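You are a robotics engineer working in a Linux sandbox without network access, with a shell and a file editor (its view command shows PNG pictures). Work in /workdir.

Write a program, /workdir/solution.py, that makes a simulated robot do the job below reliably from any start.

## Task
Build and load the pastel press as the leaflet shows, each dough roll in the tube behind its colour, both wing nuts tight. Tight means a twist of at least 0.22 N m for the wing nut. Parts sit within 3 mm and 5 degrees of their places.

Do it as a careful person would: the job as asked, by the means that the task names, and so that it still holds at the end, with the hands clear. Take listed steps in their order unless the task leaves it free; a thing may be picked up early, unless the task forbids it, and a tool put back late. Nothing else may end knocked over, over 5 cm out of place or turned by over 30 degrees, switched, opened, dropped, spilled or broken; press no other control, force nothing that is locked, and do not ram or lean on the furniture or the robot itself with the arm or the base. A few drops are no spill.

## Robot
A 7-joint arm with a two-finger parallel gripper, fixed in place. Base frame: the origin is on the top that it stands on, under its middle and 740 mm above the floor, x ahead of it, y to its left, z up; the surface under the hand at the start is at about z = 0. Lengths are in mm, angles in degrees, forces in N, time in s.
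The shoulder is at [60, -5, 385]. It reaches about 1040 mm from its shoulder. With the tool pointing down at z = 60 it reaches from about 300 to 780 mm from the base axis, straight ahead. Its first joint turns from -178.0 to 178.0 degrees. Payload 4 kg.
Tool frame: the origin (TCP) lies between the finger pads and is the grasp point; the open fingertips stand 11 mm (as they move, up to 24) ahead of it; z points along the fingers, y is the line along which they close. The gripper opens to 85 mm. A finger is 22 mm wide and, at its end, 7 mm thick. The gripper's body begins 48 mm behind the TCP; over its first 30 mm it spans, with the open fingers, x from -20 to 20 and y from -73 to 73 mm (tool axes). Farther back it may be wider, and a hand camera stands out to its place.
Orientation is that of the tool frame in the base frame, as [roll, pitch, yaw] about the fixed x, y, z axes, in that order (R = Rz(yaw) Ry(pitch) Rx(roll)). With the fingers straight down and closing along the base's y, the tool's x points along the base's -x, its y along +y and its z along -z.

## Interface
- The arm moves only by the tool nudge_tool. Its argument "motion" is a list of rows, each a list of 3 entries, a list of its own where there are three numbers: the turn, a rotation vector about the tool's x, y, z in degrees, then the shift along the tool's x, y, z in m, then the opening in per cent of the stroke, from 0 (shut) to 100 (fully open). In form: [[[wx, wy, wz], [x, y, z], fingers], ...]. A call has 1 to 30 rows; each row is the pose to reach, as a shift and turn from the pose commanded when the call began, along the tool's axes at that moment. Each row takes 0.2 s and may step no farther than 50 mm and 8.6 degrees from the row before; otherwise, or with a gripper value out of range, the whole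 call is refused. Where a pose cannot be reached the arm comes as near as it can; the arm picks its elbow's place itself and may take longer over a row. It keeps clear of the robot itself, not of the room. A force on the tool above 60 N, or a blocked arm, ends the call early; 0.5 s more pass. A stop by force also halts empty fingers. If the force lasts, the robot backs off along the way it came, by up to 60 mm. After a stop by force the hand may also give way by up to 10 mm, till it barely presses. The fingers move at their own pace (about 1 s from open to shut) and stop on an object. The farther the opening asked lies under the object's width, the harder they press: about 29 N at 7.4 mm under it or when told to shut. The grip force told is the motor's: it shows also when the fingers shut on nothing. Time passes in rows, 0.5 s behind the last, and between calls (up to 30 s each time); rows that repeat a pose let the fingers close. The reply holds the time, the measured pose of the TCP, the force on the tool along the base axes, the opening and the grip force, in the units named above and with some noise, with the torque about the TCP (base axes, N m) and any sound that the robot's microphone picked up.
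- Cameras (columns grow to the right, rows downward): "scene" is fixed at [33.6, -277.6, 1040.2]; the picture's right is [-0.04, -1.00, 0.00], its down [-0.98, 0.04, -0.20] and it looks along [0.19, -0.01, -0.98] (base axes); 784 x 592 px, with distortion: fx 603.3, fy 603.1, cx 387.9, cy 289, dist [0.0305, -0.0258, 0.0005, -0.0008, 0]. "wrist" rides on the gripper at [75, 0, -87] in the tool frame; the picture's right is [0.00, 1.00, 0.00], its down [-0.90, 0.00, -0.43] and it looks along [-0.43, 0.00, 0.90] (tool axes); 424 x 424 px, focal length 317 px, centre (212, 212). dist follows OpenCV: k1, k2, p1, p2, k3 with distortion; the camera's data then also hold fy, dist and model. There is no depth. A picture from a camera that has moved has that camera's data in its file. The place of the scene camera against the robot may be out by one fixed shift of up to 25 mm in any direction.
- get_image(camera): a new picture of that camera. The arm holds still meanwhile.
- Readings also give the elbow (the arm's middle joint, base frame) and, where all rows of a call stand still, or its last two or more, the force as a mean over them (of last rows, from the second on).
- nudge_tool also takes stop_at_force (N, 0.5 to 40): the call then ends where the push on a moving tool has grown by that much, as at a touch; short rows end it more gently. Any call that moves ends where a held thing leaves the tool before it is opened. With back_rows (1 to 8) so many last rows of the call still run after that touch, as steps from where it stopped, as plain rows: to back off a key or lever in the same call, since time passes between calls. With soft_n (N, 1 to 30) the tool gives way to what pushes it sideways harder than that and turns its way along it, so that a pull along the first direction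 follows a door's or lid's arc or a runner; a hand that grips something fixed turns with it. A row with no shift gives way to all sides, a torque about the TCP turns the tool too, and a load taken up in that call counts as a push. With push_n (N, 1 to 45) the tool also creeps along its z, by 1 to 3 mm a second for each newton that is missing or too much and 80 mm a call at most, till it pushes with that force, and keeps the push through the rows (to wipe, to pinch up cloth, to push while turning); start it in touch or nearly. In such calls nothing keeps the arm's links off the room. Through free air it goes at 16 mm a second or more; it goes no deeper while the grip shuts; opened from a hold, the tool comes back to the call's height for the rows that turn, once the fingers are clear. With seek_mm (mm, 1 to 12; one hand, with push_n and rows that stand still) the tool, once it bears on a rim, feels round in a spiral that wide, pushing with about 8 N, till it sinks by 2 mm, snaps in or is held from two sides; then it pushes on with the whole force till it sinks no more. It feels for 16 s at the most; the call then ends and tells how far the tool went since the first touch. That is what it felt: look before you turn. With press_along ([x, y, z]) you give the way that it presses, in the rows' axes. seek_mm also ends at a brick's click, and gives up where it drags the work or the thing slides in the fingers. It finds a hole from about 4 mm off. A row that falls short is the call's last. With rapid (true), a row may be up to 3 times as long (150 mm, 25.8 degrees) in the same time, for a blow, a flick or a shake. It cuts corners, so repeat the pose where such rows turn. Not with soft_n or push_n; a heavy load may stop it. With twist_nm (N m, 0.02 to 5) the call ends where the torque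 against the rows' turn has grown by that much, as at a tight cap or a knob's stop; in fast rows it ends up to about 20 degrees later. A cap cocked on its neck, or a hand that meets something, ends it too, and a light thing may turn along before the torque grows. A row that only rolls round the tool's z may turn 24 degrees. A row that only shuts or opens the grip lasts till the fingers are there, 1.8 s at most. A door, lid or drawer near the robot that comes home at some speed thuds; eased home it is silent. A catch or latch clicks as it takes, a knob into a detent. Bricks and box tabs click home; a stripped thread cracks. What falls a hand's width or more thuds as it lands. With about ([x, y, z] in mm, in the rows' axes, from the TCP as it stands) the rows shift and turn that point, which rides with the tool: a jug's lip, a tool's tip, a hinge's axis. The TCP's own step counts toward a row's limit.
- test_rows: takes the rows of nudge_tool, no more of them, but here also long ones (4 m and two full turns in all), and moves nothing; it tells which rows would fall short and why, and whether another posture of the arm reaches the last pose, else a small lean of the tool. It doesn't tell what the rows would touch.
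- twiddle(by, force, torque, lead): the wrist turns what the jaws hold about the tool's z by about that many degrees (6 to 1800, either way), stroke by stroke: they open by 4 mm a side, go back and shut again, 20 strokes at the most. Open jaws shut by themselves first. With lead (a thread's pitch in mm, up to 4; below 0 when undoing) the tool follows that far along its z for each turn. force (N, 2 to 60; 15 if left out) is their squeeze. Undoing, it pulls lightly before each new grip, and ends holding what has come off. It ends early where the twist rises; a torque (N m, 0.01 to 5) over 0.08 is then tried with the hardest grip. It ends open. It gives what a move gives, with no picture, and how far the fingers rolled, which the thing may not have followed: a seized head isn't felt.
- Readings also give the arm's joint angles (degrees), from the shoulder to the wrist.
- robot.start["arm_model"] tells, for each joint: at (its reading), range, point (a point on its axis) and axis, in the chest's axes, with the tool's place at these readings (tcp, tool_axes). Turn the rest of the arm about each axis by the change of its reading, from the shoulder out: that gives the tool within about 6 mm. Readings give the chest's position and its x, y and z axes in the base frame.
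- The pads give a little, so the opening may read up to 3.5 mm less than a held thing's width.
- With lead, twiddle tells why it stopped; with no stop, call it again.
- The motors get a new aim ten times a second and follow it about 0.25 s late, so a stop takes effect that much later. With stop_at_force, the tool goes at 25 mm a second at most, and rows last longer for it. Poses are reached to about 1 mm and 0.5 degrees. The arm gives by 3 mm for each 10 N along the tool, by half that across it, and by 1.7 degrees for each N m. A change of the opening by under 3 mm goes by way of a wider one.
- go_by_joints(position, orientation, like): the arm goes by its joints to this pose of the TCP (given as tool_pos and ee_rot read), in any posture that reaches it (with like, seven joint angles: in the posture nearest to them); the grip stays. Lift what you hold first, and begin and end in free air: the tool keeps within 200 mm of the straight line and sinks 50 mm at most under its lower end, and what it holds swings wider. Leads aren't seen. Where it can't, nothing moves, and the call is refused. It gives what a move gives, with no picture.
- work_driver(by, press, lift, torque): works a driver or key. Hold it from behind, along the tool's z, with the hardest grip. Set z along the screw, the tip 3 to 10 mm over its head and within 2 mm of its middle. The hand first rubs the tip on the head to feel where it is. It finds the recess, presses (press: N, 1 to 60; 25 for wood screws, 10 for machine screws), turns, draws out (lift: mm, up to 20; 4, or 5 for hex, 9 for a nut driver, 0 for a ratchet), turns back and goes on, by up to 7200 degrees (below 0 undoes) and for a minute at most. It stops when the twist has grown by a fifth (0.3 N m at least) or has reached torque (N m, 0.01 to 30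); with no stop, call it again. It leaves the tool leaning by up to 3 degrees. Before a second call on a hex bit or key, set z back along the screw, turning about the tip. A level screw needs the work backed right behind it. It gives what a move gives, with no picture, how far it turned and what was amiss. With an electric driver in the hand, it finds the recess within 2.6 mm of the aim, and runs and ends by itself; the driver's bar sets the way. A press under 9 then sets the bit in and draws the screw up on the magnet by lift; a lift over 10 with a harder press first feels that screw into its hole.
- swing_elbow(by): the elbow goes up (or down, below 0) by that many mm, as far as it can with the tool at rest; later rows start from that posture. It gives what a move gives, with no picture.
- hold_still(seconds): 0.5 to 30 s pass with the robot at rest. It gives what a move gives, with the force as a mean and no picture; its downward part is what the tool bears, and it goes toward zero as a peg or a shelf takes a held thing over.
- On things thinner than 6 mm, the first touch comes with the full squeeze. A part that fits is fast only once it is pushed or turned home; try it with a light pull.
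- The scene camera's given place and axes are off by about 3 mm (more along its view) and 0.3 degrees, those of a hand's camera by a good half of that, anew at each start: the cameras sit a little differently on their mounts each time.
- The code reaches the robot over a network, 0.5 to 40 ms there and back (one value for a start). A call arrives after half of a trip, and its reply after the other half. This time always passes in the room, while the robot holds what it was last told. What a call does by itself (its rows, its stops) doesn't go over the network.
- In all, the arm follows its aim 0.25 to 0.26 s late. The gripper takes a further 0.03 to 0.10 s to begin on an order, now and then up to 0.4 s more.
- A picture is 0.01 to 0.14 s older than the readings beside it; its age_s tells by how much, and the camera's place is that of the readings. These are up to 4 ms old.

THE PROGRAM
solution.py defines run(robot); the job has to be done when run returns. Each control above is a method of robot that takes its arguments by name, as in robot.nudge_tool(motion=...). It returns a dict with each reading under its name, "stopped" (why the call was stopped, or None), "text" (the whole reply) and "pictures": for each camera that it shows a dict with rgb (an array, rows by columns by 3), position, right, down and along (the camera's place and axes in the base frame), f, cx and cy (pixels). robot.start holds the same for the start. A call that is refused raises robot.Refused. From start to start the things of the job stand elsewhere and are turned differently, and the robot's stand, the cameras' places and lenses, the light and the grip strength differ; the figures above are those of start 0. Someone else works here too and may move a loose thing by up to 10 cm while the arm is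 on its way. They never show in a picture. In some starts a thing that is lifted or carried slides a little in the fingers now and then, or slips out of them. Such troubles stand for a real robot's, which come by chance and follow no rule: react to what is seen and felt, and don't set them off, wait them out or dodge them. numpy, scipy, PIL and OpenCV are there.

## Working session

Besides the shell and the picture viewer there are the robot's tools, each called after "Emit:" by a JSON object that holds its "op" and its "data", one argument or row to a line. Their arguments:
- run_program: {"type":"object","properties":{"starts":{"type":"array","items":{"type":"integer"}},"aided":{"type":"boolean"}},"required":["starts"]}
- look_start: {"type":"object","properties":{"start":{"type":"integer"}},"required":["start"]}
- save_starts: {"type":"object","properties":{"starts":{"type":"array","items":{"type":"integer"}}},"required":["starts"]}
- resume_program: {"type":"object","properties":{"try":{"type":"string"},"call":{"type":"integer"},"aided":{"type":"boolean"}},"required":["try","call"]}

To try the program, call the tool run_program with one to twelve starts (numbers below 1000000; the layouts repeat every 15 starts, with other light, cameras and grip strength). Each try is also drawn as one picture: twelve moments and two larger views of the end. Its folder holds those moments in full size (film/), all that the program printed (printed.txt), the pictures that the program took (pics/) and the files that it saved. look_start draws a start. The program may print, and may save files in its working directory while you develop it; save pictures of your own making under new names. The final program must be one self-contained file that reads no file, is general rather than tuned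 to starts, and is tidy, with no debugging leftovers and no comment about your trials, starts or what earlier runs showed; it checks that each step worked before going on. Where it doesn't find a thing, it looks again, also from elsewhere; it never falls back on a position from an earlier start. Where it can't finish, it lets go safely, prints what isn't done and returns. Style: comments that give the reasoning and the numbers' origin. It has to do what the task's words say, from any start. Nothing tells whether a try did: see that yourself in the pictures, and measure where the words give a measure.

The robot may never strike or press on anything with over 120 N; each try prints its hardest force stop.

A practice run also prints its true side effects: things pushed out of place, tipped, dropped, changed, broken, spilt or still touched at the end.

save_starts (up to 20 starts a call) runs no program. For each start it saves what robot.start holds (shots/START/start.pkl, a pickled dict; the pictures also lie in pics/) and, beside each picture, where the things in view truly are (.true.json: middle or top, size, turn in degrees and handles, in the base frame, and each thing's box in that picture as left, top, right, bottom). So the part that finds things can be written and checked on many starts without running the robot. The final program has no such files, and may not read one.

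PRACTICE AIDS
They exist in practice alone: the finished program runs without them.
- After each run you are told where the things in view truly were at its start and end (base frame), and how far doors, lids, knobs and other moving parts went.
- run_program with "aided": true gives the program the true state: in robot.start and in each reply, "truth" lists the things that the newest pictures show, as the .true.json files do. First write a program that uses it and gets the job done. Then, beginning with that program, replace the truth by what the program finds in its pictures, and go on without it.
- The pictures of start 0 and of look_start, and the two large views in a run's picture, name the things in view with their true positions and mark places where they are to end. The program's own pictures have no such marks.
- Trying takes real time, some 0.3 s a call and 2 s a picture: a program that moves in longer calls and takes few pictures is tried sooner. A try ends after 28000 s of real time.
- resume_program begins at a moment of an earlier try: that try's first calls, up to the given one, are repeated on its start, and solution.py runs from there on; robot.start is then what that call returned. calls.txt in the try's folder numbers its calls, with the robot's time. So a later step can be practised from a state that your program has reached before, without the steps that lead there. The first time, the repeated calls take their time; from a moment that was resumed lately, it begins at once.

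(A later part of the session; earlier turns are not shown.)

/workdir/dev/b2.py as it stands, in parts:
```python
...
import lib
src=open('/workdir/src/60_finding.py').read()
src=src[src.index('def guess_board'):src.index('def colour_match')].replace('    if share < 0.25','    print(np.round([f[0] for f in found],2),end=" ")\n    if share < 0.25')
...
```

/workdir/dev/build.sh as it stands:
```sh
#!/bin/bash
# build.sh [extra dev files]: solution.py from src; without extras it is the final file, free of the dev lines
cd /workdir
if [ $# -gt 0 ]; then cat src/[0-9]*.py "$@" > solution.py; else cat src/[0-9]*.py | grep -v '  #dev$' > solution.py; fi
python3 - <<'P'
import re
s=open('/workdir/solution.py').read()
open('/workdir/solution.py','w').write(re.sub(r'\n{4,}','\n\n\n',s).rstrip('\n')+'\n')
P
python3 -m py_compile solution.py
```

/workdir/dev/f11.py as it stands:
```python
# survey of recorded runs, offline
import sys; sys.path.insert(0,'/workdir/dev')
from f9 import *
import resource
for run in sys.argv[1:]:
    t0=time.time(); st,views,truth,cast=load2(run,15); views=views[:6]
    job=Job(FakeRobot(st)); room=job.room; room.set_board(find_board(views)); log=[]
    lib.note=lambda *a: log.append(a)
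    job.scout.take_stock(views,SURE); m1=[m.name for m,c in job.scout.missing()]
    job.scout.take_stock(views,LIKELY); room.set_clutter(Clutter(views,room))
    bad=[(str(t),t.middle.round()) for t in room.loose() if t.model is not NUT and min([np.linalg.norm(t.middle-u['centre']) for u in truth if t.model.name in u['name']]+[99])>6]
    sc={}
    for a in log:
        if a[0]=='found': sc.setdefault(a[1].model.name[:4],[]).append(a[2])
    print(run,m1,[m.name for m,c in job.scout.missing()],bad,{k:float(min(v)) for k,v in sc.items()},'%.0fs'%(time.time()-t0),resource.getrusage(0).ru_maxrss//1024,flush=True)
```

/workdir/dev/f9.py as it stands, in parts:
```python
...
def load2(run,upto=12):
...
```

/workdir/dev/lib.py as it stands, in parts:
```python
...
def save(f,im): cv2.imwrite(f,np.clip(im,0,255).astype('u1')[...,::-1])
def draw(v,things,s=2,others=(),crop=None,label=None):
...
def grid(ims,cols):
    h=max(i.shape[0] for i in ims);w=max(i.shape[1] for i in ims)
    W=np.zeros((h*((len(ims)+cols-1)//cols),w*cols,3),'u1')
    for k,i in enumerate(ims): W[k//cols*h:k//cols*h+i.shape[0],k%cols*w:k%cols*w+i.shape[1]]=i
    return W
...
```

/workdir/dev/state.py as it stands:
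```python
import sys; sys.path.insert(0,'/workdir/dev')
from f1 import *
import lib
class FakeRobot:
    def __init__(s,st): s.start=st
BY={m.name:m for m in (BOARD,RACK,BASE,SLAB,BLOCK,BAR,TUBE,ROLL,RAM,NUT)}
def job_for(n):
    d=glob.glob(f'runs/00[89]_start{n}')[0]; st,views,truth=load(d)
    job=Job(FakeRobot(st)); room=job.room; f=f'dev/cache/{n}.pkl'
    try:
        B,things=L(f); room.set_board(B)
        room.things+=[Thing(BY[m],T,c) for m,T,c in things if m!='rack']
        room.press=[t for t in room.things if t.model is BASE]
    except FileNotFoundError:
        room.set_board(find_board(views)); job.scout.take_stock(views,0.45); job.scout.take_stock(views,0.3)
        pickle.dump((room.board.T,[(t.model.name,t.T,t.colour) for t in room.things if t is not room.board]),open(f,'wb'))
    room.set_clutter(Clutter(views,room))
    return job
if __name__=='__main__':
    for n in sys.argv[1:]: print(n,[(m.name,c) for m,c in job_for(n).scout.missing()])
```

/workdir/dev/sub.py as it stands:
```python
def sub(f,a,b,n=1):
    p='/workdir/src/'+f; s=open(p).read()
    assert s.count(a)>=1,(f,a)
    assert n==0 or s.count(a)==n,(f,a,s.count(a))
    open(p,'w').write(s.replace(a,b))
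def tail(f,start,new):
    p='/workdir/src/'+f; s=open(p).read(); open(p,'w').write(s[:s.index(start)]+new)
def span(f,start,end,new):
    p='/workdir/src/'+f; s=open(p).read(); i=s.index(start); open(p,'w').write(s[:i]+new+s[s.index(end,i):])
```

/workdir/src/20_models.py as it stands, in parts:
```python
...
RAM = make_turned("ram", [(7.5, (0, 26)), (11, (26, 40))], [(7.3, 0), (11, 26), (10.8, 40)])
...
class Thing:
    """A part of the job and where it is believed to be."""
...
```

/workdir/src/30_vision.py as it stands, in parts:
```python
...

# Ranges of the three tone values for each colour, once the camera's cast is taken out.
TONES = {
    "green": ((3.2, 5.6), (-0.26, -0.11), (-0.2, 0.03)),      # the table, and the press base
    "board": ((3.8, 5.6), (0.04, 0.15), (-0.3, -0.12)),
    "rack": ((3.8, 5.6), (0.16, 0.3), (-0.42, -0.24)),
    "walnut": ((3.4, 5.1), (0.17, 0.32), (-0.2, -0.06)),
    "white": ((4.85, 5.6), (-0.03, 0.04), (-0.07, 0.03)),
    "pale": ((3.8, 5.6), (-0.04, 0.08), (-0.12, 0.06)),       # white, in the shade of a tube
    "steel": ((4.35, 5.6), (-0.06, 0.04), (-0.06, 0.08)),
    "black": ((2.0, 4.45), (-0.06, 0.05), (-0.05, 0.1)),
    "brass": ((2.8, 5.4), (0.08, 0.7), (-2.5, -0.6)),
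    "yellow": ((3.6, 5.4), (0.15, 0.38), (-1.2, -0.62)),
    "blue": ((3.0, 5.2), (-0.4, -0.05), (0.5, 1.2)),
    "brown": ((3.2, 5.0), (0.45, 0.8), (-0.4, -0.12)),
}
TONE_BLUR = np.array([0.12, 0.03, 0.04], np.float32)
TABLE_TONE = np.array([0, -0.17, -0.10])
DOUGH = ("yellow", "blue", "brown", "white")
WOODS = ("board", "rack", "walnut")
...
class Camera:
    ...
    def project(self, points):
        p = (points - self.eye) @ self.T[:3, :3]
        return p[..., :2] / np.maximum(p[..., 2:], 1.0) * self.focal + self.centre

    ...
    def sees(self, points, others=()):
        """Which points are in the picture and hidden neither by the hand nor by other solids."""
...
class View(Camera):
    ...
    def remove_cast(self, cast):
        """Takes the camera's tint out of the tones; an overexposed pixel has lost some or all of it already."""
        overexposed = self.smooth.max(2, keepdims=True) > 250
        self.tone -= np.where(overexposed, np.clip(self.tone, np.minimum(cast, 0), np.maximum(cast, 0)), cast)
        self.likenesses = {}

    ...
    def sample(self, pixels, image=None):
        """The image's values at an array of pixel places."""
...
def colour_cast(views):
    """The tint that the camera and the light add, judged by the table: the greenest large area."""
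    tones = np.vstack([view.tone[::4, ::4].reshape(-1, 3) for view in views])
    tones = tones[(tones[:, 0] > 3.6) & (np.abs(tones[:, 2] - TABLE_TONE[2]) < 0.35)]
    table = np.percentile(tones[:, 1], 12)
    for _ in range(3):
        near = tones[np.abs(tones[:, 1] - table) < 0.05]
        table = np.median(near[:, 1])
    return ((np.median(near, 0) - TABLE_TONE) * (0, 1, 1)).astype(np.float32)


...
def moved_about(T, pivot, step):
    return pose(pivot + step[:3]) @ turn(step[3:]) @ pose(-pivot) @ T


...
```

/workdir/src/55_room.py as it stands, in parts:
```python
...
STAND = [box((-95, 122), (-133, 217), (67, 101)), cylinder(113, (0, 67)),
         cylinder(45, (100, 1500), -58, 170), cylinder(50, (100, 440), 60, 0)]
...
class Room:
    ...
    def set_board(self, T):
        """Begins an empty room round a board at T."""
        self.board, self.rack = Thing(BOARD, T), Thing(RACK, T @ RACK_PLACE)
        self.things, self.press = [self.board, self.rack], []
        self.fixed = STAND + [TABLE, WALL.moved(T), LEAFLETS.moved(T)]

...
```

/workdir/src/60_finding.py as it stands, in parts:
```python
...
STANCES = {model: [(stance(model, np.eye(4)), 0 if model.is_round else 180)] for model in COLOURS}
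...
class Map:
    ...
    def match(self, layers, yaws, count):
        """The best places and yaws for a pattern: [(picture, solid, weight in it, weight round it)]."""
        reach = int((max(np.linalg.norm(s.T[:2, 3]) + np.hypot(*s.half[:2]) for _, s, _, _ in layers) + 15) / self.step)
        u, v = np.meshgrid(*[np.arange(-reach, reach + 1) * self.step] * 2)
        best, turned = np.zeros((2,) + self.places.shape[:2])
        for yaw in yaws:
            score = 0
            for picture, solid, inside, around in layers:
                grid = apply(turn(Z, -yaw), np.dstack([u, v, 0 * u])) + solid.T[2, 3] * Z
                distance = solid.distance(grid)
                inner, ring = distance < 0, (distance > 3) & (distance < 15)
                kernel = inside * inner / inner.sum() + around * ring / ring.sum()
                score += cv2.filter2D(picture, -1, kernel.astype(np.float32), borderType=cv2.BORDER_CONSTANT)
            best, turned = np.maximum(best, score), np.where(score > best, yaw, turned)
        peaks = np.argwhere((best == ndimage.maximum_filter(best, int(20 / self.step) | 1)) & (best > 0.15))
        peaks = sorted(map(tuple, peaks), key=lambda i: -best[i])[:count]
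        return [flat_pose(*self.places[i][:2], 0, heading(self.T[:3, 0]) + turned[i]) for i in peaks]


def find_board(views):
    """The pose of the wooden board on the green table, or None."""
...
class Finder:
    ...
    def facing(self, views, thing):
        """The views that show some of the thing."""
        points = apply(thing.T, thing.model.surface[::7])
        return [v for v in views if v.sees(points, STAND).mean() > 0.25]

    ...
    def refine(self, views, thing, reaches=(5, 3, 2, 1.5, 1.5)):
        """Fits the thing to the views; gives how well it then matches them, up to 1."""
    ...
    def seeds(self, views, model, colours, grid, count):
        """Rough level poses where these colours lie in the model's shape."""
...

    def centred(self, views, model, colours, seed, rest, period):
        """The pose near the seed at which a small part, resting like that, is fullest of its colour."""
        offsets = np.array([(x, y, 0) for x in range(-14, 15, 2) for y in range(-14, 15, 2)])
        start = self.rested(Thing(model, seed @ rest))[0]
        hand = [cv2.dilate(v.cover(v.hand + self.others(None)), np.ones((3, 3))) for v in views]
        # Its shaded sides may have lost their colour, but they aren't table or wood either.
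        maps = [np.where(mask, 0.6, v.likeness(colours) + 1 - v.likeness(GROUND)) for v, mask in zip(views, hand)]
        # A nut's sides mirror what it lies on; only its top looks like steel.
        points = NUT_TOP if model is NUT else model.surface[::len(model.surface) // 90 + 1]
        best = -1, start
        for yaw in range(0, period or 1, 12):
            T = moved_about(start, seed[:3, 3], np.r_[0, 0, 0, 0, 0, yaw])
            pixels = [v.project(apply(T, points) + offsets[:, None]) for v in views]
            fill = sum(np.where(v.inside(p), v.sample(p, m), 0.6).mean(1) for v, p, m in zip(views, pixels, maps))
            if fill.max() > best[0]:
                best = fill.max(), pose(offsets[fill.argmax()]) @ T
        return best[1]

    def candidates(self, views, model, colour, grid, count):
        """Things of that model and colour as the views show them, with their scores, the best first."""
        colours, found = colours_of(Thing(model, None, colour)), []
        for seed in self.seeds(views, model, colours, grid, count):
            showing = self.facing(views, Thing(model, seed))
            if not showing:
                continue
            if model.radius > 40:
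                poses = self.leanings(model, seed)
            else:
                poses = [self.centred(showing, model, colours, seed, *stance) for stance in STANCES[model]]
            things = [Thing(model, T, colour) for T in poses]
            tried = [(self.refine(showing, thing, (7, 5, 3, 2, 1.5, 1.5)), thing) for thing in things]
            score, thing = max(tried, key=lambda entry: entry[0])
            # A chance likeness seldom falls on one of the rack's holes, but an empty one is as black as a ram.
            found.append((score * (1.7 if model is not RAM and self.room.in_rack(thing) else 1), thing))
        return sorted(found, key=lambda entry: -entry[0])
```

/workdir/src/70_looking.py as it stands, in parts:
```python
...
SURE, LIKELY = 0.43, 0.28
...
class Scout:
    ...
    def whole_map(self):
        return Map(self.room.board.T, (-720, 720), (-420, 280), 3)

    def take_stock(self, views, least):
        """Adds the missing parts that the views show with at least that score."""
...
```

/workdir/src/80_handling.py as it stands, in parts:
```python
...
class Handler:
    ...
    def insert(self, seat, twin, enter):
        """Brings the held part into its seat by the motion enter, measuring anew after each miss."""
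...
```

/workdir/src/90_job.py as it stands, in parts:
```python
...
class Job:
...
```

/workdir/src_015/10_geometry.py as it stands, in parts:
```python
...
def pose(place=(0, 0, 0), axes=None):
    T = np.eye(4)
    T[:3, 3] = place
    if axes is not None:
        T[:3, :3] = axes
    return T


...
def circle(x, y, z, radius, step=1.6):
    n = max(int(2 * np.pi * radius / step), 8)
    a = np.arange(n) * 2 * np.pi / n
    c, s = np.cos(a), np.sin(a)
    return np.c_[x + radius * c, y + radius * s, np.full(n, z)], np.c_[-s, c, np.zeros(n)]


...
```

```bash
cd /workdir && (python3 dev/f11.py 016_start30 016_start31 016_start33 016_start34 016_start35 016_start36 > /tmp/a1.txt 2>&1 &  python3 dev/f11.py 016_start37 016_start39 016_start40 016_start42 016_start43 016_start44 > /tmp/a2.txt 2>&1; wait); cat /tmp/a1.txt /tmp/a2.txt
python3 - <<'P'
import sys; sys.path.insert(0,'dev')
from sub import *
span('30_vision.py','# Ranges of the three','DOUGH = ','''# Ranges of the three tone values for each colour, once the camera's cast is taken out.
TONES = {
    "green": ((3.2, 6.0), (-0.26, -0.11), (-0.2, 0.03)),      # the table, and the press base
    "board": ((3.8, 6.0), (0.04, 0.15), (-0.3, -0.12)),
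    "rack": ((3.8, 6.0), (0.16, 0.3), (-0.42, -0.24)),
    "walnut": ((3.4, 5.1), (0.17, 0.32), (-0.2, -0.06)),
    "white": ((4.85, 6.0), (-0.03, 0.04), (-0.07, 0.03)),
    "pale": ((3.8, 6.0), (-0.04, 0.08), (-0.12, 0.06)),       # white, in the shade of a tube
    "steel": ((4.35, 6.0), (-0.06, 0.04), (-0.06, 0.08)),
    "black": ((2.0, 4.52), (-0.075, 0.05), (-0.05, 0.1)),
    "brass": ((2.8, 5.4), (0.08, 0.7), (-2.5, -0.6)),
    "yellow": ((3.6, 5.4), (0.15, 0.38), (-1.2, -0.62)),
    "blue": ((3.0, 5.2), (-0.4, -0.05), (0.5, 1.2)),
    "brown": ((3.2, 5.0), (0.45, 0.8), (-0.4, -0.12)),
}
TONE_BLUR = np.array([0.12, 0.03, 0.04], np.float32)
TABLE_TONE = np.array([4.68, -0.17, -0.10])
''')
sub('30_vision.py','''    return ((np.median(near, 0) - TABLE_TONE) * (0, 1, 1)).astype(np.float32)''','''    return (np.median(near, 0) - TABLE_TONE).astype(np.float32)''')
sub('30_vision.py','"""The tint that the camera and the light add','"""The brightness and tint that the camera and the light add')
sub('30_vision.py',"Takes the camera's tint out","Takes the camera's cast out")
P
(python3 dev/f11.py 016_start30 016_start31 016_start33 016_start34 016_start35 016_start36 > /tmp/a1.txt 2>&1 &  python3 dev/f11.py 016_start37 016_start39 016_start40 016_start42 016_start43 016_start44 > /tmp/a2.txt 2>&1; wait); echo; cat /tmp/a1.txt /tmp/a2.txt
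```

```text
016_start30 [] [] [] {'base': 0.67, 'bloc': 0.5, 'bar': 0.81, 'slab': 0.77, 'tube': 1.1, 'roll': 0.73, 'ram': 0.52, 'wing': 0.61} 52s 189
016_start31 [] [] [] {'base': 0.7, 'bloc': 0.44, 'bar': 0.79, 'slab': 0.76, 'tube': 0.96, 'roll': 0.68, 'ram': 0.51, 'wing': 0.56} 40s 199
016_start33 [] [] [] {'base': 0.62, 'bloc': 0.69, 'bar': 0.87, 'slab': 0.83, 'tube': 1.13, 'roll': 0.87, 'ram': 0.6, 'wing': 0.68} 42s 206
016_start34 [] [] [] {'base': 0.79, 'bloc': 0.83, 'bar': 0.88, 'slab': 0.8, 'tube': 1.02, 'roll': 0.68, 'ram': 0.59, 'wing': 0.7} 34s 210
016_start35 ['ram', 'ram'] [] [] {'base': 0.64, 'bloc': 0.57, 'bar': 0.81, 'slab': 0.75, 'tube': 1.07, 'roll': 0.76, 'ram': 0.3, 'wing': 0.52} 37s 210
016_start36 ['wing nut'] [] [] {'base': 0.66, 'bloc': 0.65, 'bar': 0.73, 'slab': 0.79, 'tube': 0.97, 'roll': 0.82, 'ram': 0.51, 'wing': 0.39} 37s 210
016_start37 [] [] [] {'base': 0.79, 'bloc': 0.62, 'bar': 0.8, 'slab': 0.88, 'tube': 1.03, 'roll': 0.87, 'ram': 0.51, 'wing': 0.67} 48s 188
016_start39 [] [] [] {'base': 0.76, 'bloc': 0.71, 'bar': 0.83, 'slab': 0.78, 'tube': 1.16, 'roll': 0.87, 'ram': 0.65, 'wing': 0.64} 38s 197
016_start40 [] [] [] {'base': 0.7, 'bloc': 0.53, 'bar': 0.62, 'slab': 0.76, 'tube': 1.06, 'roll': 0.93, 'ram': 0.47, 'wing': 0.54} 43s 203
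016_start42 [] [] [] {'base': 0.7, 'bloc': 0.71, 'bar': 0.75, 'slab': 0.79, 'tube': 1.01, 'roll': 0.98, 'ram': 0.5, 'wing': 0.49} 37s 214
016_start43 [] [] [] {'base': 0.73, 'bloc': 0.7, 'bar': 0.87, 'slab': 0.86, 'tube': 0.43, 'roll': 0.79, 'ram': 0.54, 'wing': 0.63} 36s 214
016_start44 [] [] [] {'base': 0.58, 'bloc': 0.55, 'bar': 0.61, 'slab': 0.75, 'tube': 0.93, 'roll': 0.68, 'ram': 0.45, 'wing': 0.5} 34s 214

016_start30 [] [] [] {'base': 0.67, 'bloc': 0.5, 'bar': 0.81, 'slab': 0.78, 'tube': 1.1, 'roll': 0.73, 'ram': 0.5, 'wing': 0.61} 37s 188
016_start31 [] [] [] {'base': 0.7, 'bloc': 0.44, 'bar': 0.79, 'slab': 0.76, 'tube': 0.96, 'roll': 0.68, 'ram': 0.6, 'wing': 0.56} 38s 198
016_start33 [] [] [] {'base': 0.62, 'bloc': 0.69, 'bar': 0.87, 'slab': 0.83, 'tube': 1.12, 'roll': 0.86, 'ram': 0.64, 'wing': 0.68} 38s 201
016_start34 [] [] [] {'base': 0.79, 'bloc': 0.83, 'bar': 0.87, 'slab': 0.8, 'tube': 1.02, 'roll': 0.69, 'ram': 0.59, 'wing': 0.7} 38s 205
016_start35 [] [] [] {'base': 0.64, 'bloc': 0.55, 'bar': 0.81, 'slab': 0.75, 'tube': 1.07, 'roll': 0.74, 'ram': 0.65, 'wing': 0.52} 37s 205
016_start36 ['wing nut'] [] [] {'base': 0.66, 'bloc': 0.65, 'bar': 0.73, 'slab': 0.79, 'tube': 0.97, 'roll': 0.82, 'ram': 0.51, 'wing': 0.4} 40s 213
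016_start37 ['ram'] [] [('ram', array([666., 104.,  20.]))] {'base': 0.79, 'bloc': 0.61, 'bar': 0.8, 'slab': 0.88, 'tube': 1.03, 'roll': 0.87, 'ram': 0.31, 'wing': 0.67} 37s 189
016_start39 [] [] [] {'base': 0.76, 'bloc': 0.71, 'bar': 0.84, 'slab': 0.78, 'tube': 1.16, 'roll': 0.87, 'ram': 0.65, 'wing': 0.64} 36s 202
016_start40 [] [] [] {'base': 0.7, 'bloc': 0.53, 'bar': 0.63, 'slab': 0.76, 'tube': 1.06, 'roll': 0.96, 'ram': 0.47, 'wing': 0.55} 39s 202
016_start42 [] [] [] {'base': 0.7, 'bloc': 0.71, 'bar': 0.75, 'slab': 0.79, 'tube': 1.01, 'roll': 0.98, 'ram': 0.51, 'wing': 0.49} 39s 202
016_start43 [] [] [] {'base': 0.73, 'bloc': 0.69, 'bar': 0.87, 'slab': 0.86, 'tube': 0.43, 'roll': 0.78, 'ram': 0.56, 'wing': 0.63} 39s 213
016_start44 [] [] [] {'base': 0.58, 'bloc': 0.55, 'bar': 0.61, 'slab': 0.75, 'tube': 0.93, 'roll': 0.68, 'ram': 0.46, 'wing': 0.5} 36s 213
```

```bash
cd /workdir && cat > dev/f14.py <<'P'
import sys; sys.path.insert(0,'/workdir/dev')
from f9 import *
ims=[]
for run in sys.argv[1:]:
    st,views,truth,cast=load2(run,15); views=views[:6]
    print(run,cast)
    for t in truth:
        if 'ram' in t['name']:
            c=np.array(t['centre']); up=abs(t['tilt'])<20
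            p=c+(0,0,20 if abs(t['tilt'])<20 or abs(t['tilt'])>160 else 6)
            out=[]
            for v in views:
                if v.sees(p[None],STAND)[0]:
                    px=v.project(p+np.vstack([circle(0,0,0,r)[0] for r in (2,4)]))
                    out.append(np.median(v.sample(px,v.tone),0))
                    if run.endswith('37'): ims.append(draw(v,[Thing(RAM,pose(c-(0,0,20)))],4,crop=60))
            print('  ',t['name'],c.round(),t['tilt'],*out)
if ims: save('v/a.png',grid(ims,6))
P
python3 dev/f14.py 016_start37 016_start35 016_start44 016_start40
```

```text
016_start37 [ 0.08  0.01 -0.03]
   ram [593. 444.  20.] 0 [ 4.08 -0.03  0.03]
   ram [552. 391.  20.] 0 [ 4.22 -0.02  0.03] [ 4.13 -0.04  0.05]
   ram [666. 113.  10.] 83 [ 4.16 -0.04  0.03] [ 4.28 -0.04  0.03]
   ram [786. 143.  20.] 0 [ 4.24 -0.06  0.07] [ 4.35 -0.05  0.06]
016_start35 [ 0.23 -0.02  0.04]
   ram [ 526. -444.   20.] 0 [ 4.47 -0.01  0.01]
   ram [ 564. -400.   20.] 0 [4.52 0.   0.01]
   ram [ 651. -129.   28.] 0 [4.41 0.   0.01] [ 4.29 -0.01  0.02]
   ram [ 773. -155.   20.] 180 [ 4.31 -0.01  0.02]
016_start44 [-0.06 -0.03  0.  ]
   ram [537.  24.  20.] 0 [ 4.38 -0.02  0.03]
   ram [ 371. -215.   20.] 0 [ 4.45 -0.02  0.03] [ 4.3  -0.01  0.03]
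   ram [609. -64.  20.] 0 [ 4.2  -0.03  0.03] [ 4.34 -0.02  0.04]
   ram [ 517. -451.   20.] 0 [ 4.35 -0.02  0.01]
016_start40 [-0.17  0.01  0.  ]
   ram [239. 317.  28.] 0 [ 4.33 -0.04  0.04] [ 4.31 -0.06  0.05] [ 4.17 -0.04  0.04] [ 4.07 -0.05  0.04]
   ram [501.  88.  20.] 180 [ 4.28 -0.1   0.03]
   ram [468. 365.  28.] 0 [ 4.25 -0.04  0.04] [ 4.28 -0.05  0.05]
   ram [632.  12.  20.] 0 [ 4.3  -0.06  0.05]
```

```bash
cd /workdir && cat > dev/f15.py <<'P'
import sys; sys.path.insert(0,'/workdir/dev')
from f9 import *
st,views,truth,cast=load2('016_start37',15); views=views[:6]
job=Job(FakeRobot(st)); room=job.room; room.set_board(find_board(views)); f=job.scout.finder
job.scout.take_stock(views,SURE)
ims=[]
for seed in f.seeds(views,RAM,('black',),job.scout.whole_map(),4):
    if np.hypot(*(seed[:2,3]-(666,113)))<30:
        sh=f.facing(views,Thing(RAM,seed)); print(seed[:3,3],len(sh))
        for s in STANCES[RAM]:
            T=f.centred(sh,RAM,('black',),seed,*s); t=Thing(RAM,T); print(t.middle,T[:3,2]); ims+=[draw(v,[t],4,crop=70) for v in sh]
            print(f.refine(sh,t,(7,5,3,2,1.5,1.5)),t.middle,t.T[:3,2]); ims+=[draw(v,[t],4,crop=70) for v in sh]
save('v/a.png',grid(ims,4))
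P
python3 dev/f15.py
```

```text
[665.99 104.44   0.  ] 2
[665.99 108.44  20.  ] [0. 0. 1.]
0.23041858384655475 [665.16 102.43  20.13] [0. 0. 1.]
[665.99 108.44  20.  ] [ 0.  0. -1.]
0.3122091042407794 [665.92 103.72  20.05] [ 0.  0. -1.]
[665.99 112.44  10.02] [-0.1   0.99  0.13]
0.28418494775257647 [667.59 114.98  10.03] [-0.15  0.98  0.13]
```

View /workdir/v/a.png

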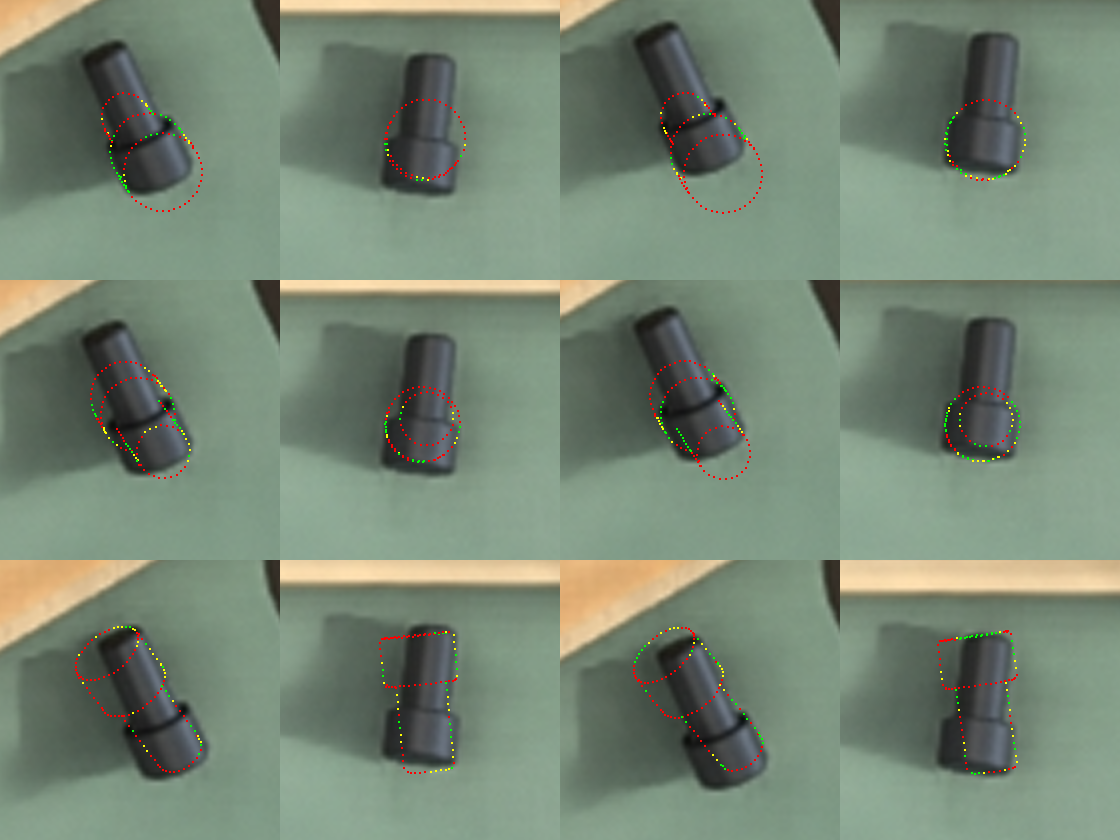

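```bash
cd /workdir && python3 - <<'P'
import sys; sys.path.insert(0,'dev')
from sub import *
sub('60_finding.py','def centred(self, views, model, colours, seed, rest, period):','def centred(self, views, model, colours, seed, rest, yaws):')
sub('60_finding.py','''        for yaw in range(0, period or 1, 12):
            T = moved_about(start''','''        for yaw in yaws:
            T = moved_about(start''')
sub('60_finding.py','''                poses = [self.centred(showing, model, colours, seed, *stance) for stance in STANCES[model]]
''','''                # A lying ram's outline is nearly as full with its ends swapped, so each half turn gives a pose.
                poses = [self.centred(showing, model, colours, seed, rest, range(period or 1)[half:half + 180:12])
                         for rest, period in STANCES[model] for half in range(0, period or 1, 180)]
''')
P
ls runs/015_start1 | head -5; (python3 dev/f11.py 016_start37 016_start36 016_start39 015_start1 015_start2 015_start3 015_start4 015_start5 > /tmp/a1.txt 2>&1 &  python3 dev/f11.py 015_start6 015_start7 015_start8 015_start9 015_start10 015_start11 015_start13 > /tmp/a2.txt 2>&1; wait); echo; cat /tmp/a1.txt /tmp/a2.txt
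```

```text
calls.txt
film
film.png
log.pkl
log.txt

016_start37 [] [] [] {'base': 0.79, 'bloc': 0.61, 'bar': 0.8, 'slab': 0.88, 'tube': 1.03, 'roll': 0.87, 'ram': 0.57, 'wing': 0.67} 42s 188
016_start36 ['wing nut'] [] [] {'base': 0.66, 'bloc': 0.65, 'bar': 0.73, 'slab': 0.79, 'tube': 0.97, 'roll': 0.82, 'ram': 0.51, 'wing': 0.4} 47s 197
016_start39 [] [] [] {'base': 0.76, 'bloc': 0.71, 'bar': 0.84, 'slab': 0.78, 'tube': 1.16, 'roll': 0.87, 'ram': 0.65, 'wing': 0.64} 41s 198
015_start1 [] [] [] {'base': 0.78, 'bloc': 0.8, 'bar': 0.86, 'slab': 0.72, 'tube': 0.93, 'roll': 0.77, 'ram': 0.6, 'wing': 0.65} 48s 203
015_start2 [] [] [] {'base': 0.82, 'bloc': 0.67, 'bar': 0.72, 'slab': 0.6, 'tube': 1.04, 'roll': 0.71, 'ram': 0.56, 'wing': 0.68} 41s 205
015_start3 [] [] [] {'base': 0.6, 'bloc': 0.69, 'bar': 0.8, 'slab': 0.63, 'tube': 1.15, 'roll': 0.71, 'ram': 0.47, 'wing': 0.55} 34s 212
015_start4 [] [] [] {'base': 0.68, 'bloc': 0.67, 'bar': 0.86, 'slab': 0.83, 'tube': 0.86, 'roll': 0.58, 'ram': 0.53, 'wing': 0.66} 36s 212
015_start5 [] [] [] {'base': 0.71, 'bloc': 0.79, 'bar': 0.91, 'slab': 0.7, 'tube': 0.84, 'roll': 0.76, 'ram': 0.58, 'wing': 0.46} 31s 212
015_start6 [] [] [] {'base': 0.57, 'bloc': 0.61, 'bar': 0.71, 'slab': 0.81, 'tube': 1.09, 'roll': 0.77, 'ram': 0.6, 'wing': 0.48} 47s 189
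015_start7 ['wing nut'] [] [] {'base': 0.55, 'bloc': 0.63, 'bar': 0.65, 'slab': 0.65, 'tube': 0.96, 'roll': 0.68, 'ram': 0.51, 'wing': 0.34} 48s 202
015_start8 ['wing nut'] [] [] {'base': 0.78, 'bloc': 0.61, 'bar': 0.82, 'slab': 0.83, 'tube': 1.02, 'roll': 0.69, 'ram': 0.47, 'wing': 0.39} 41s 203
015_start9 [] [] [] {'base': 0.64, 'bloc': 0.52, 'bar': 0.63, 'slab': 0.7, 'tube': 0.43, 'roll': 0.62, 'ram': 0.52, 'wing': 0.5} 35s 203
015_start10 [] [] [] {'base': 0.58, 'bloc': 0.62, 'bar': 0.74, 'slab': 0.78, 'tube': 0.86, 'roll': 0.72, 'ram': 0.56, 'wing': 0.49} 36s 203
015_start11 [] [] [] {'base': 0.67, 'bloc': 0.61, 'bar': 0.77, 'slab': 0.79, 'tube': 0.92, 'roll': 0.5, 'ram': 0.57, 'wing': 0.53} 37s 214
015_start13 ['ram'] [] [] {'base': 0.79, 'bloc': 0.66, 'bar': 0.78, 'slab': 0.61, 'tube': 1.02, 'roll': 0.87, 'ram': 0.39, 'wing': 0.6} 37s 214
```

```bash
cd /workdir && dev/build.sh dev/log.py && rm -rf src_016 && cp -r src src_017
```

```text
(no output)
```

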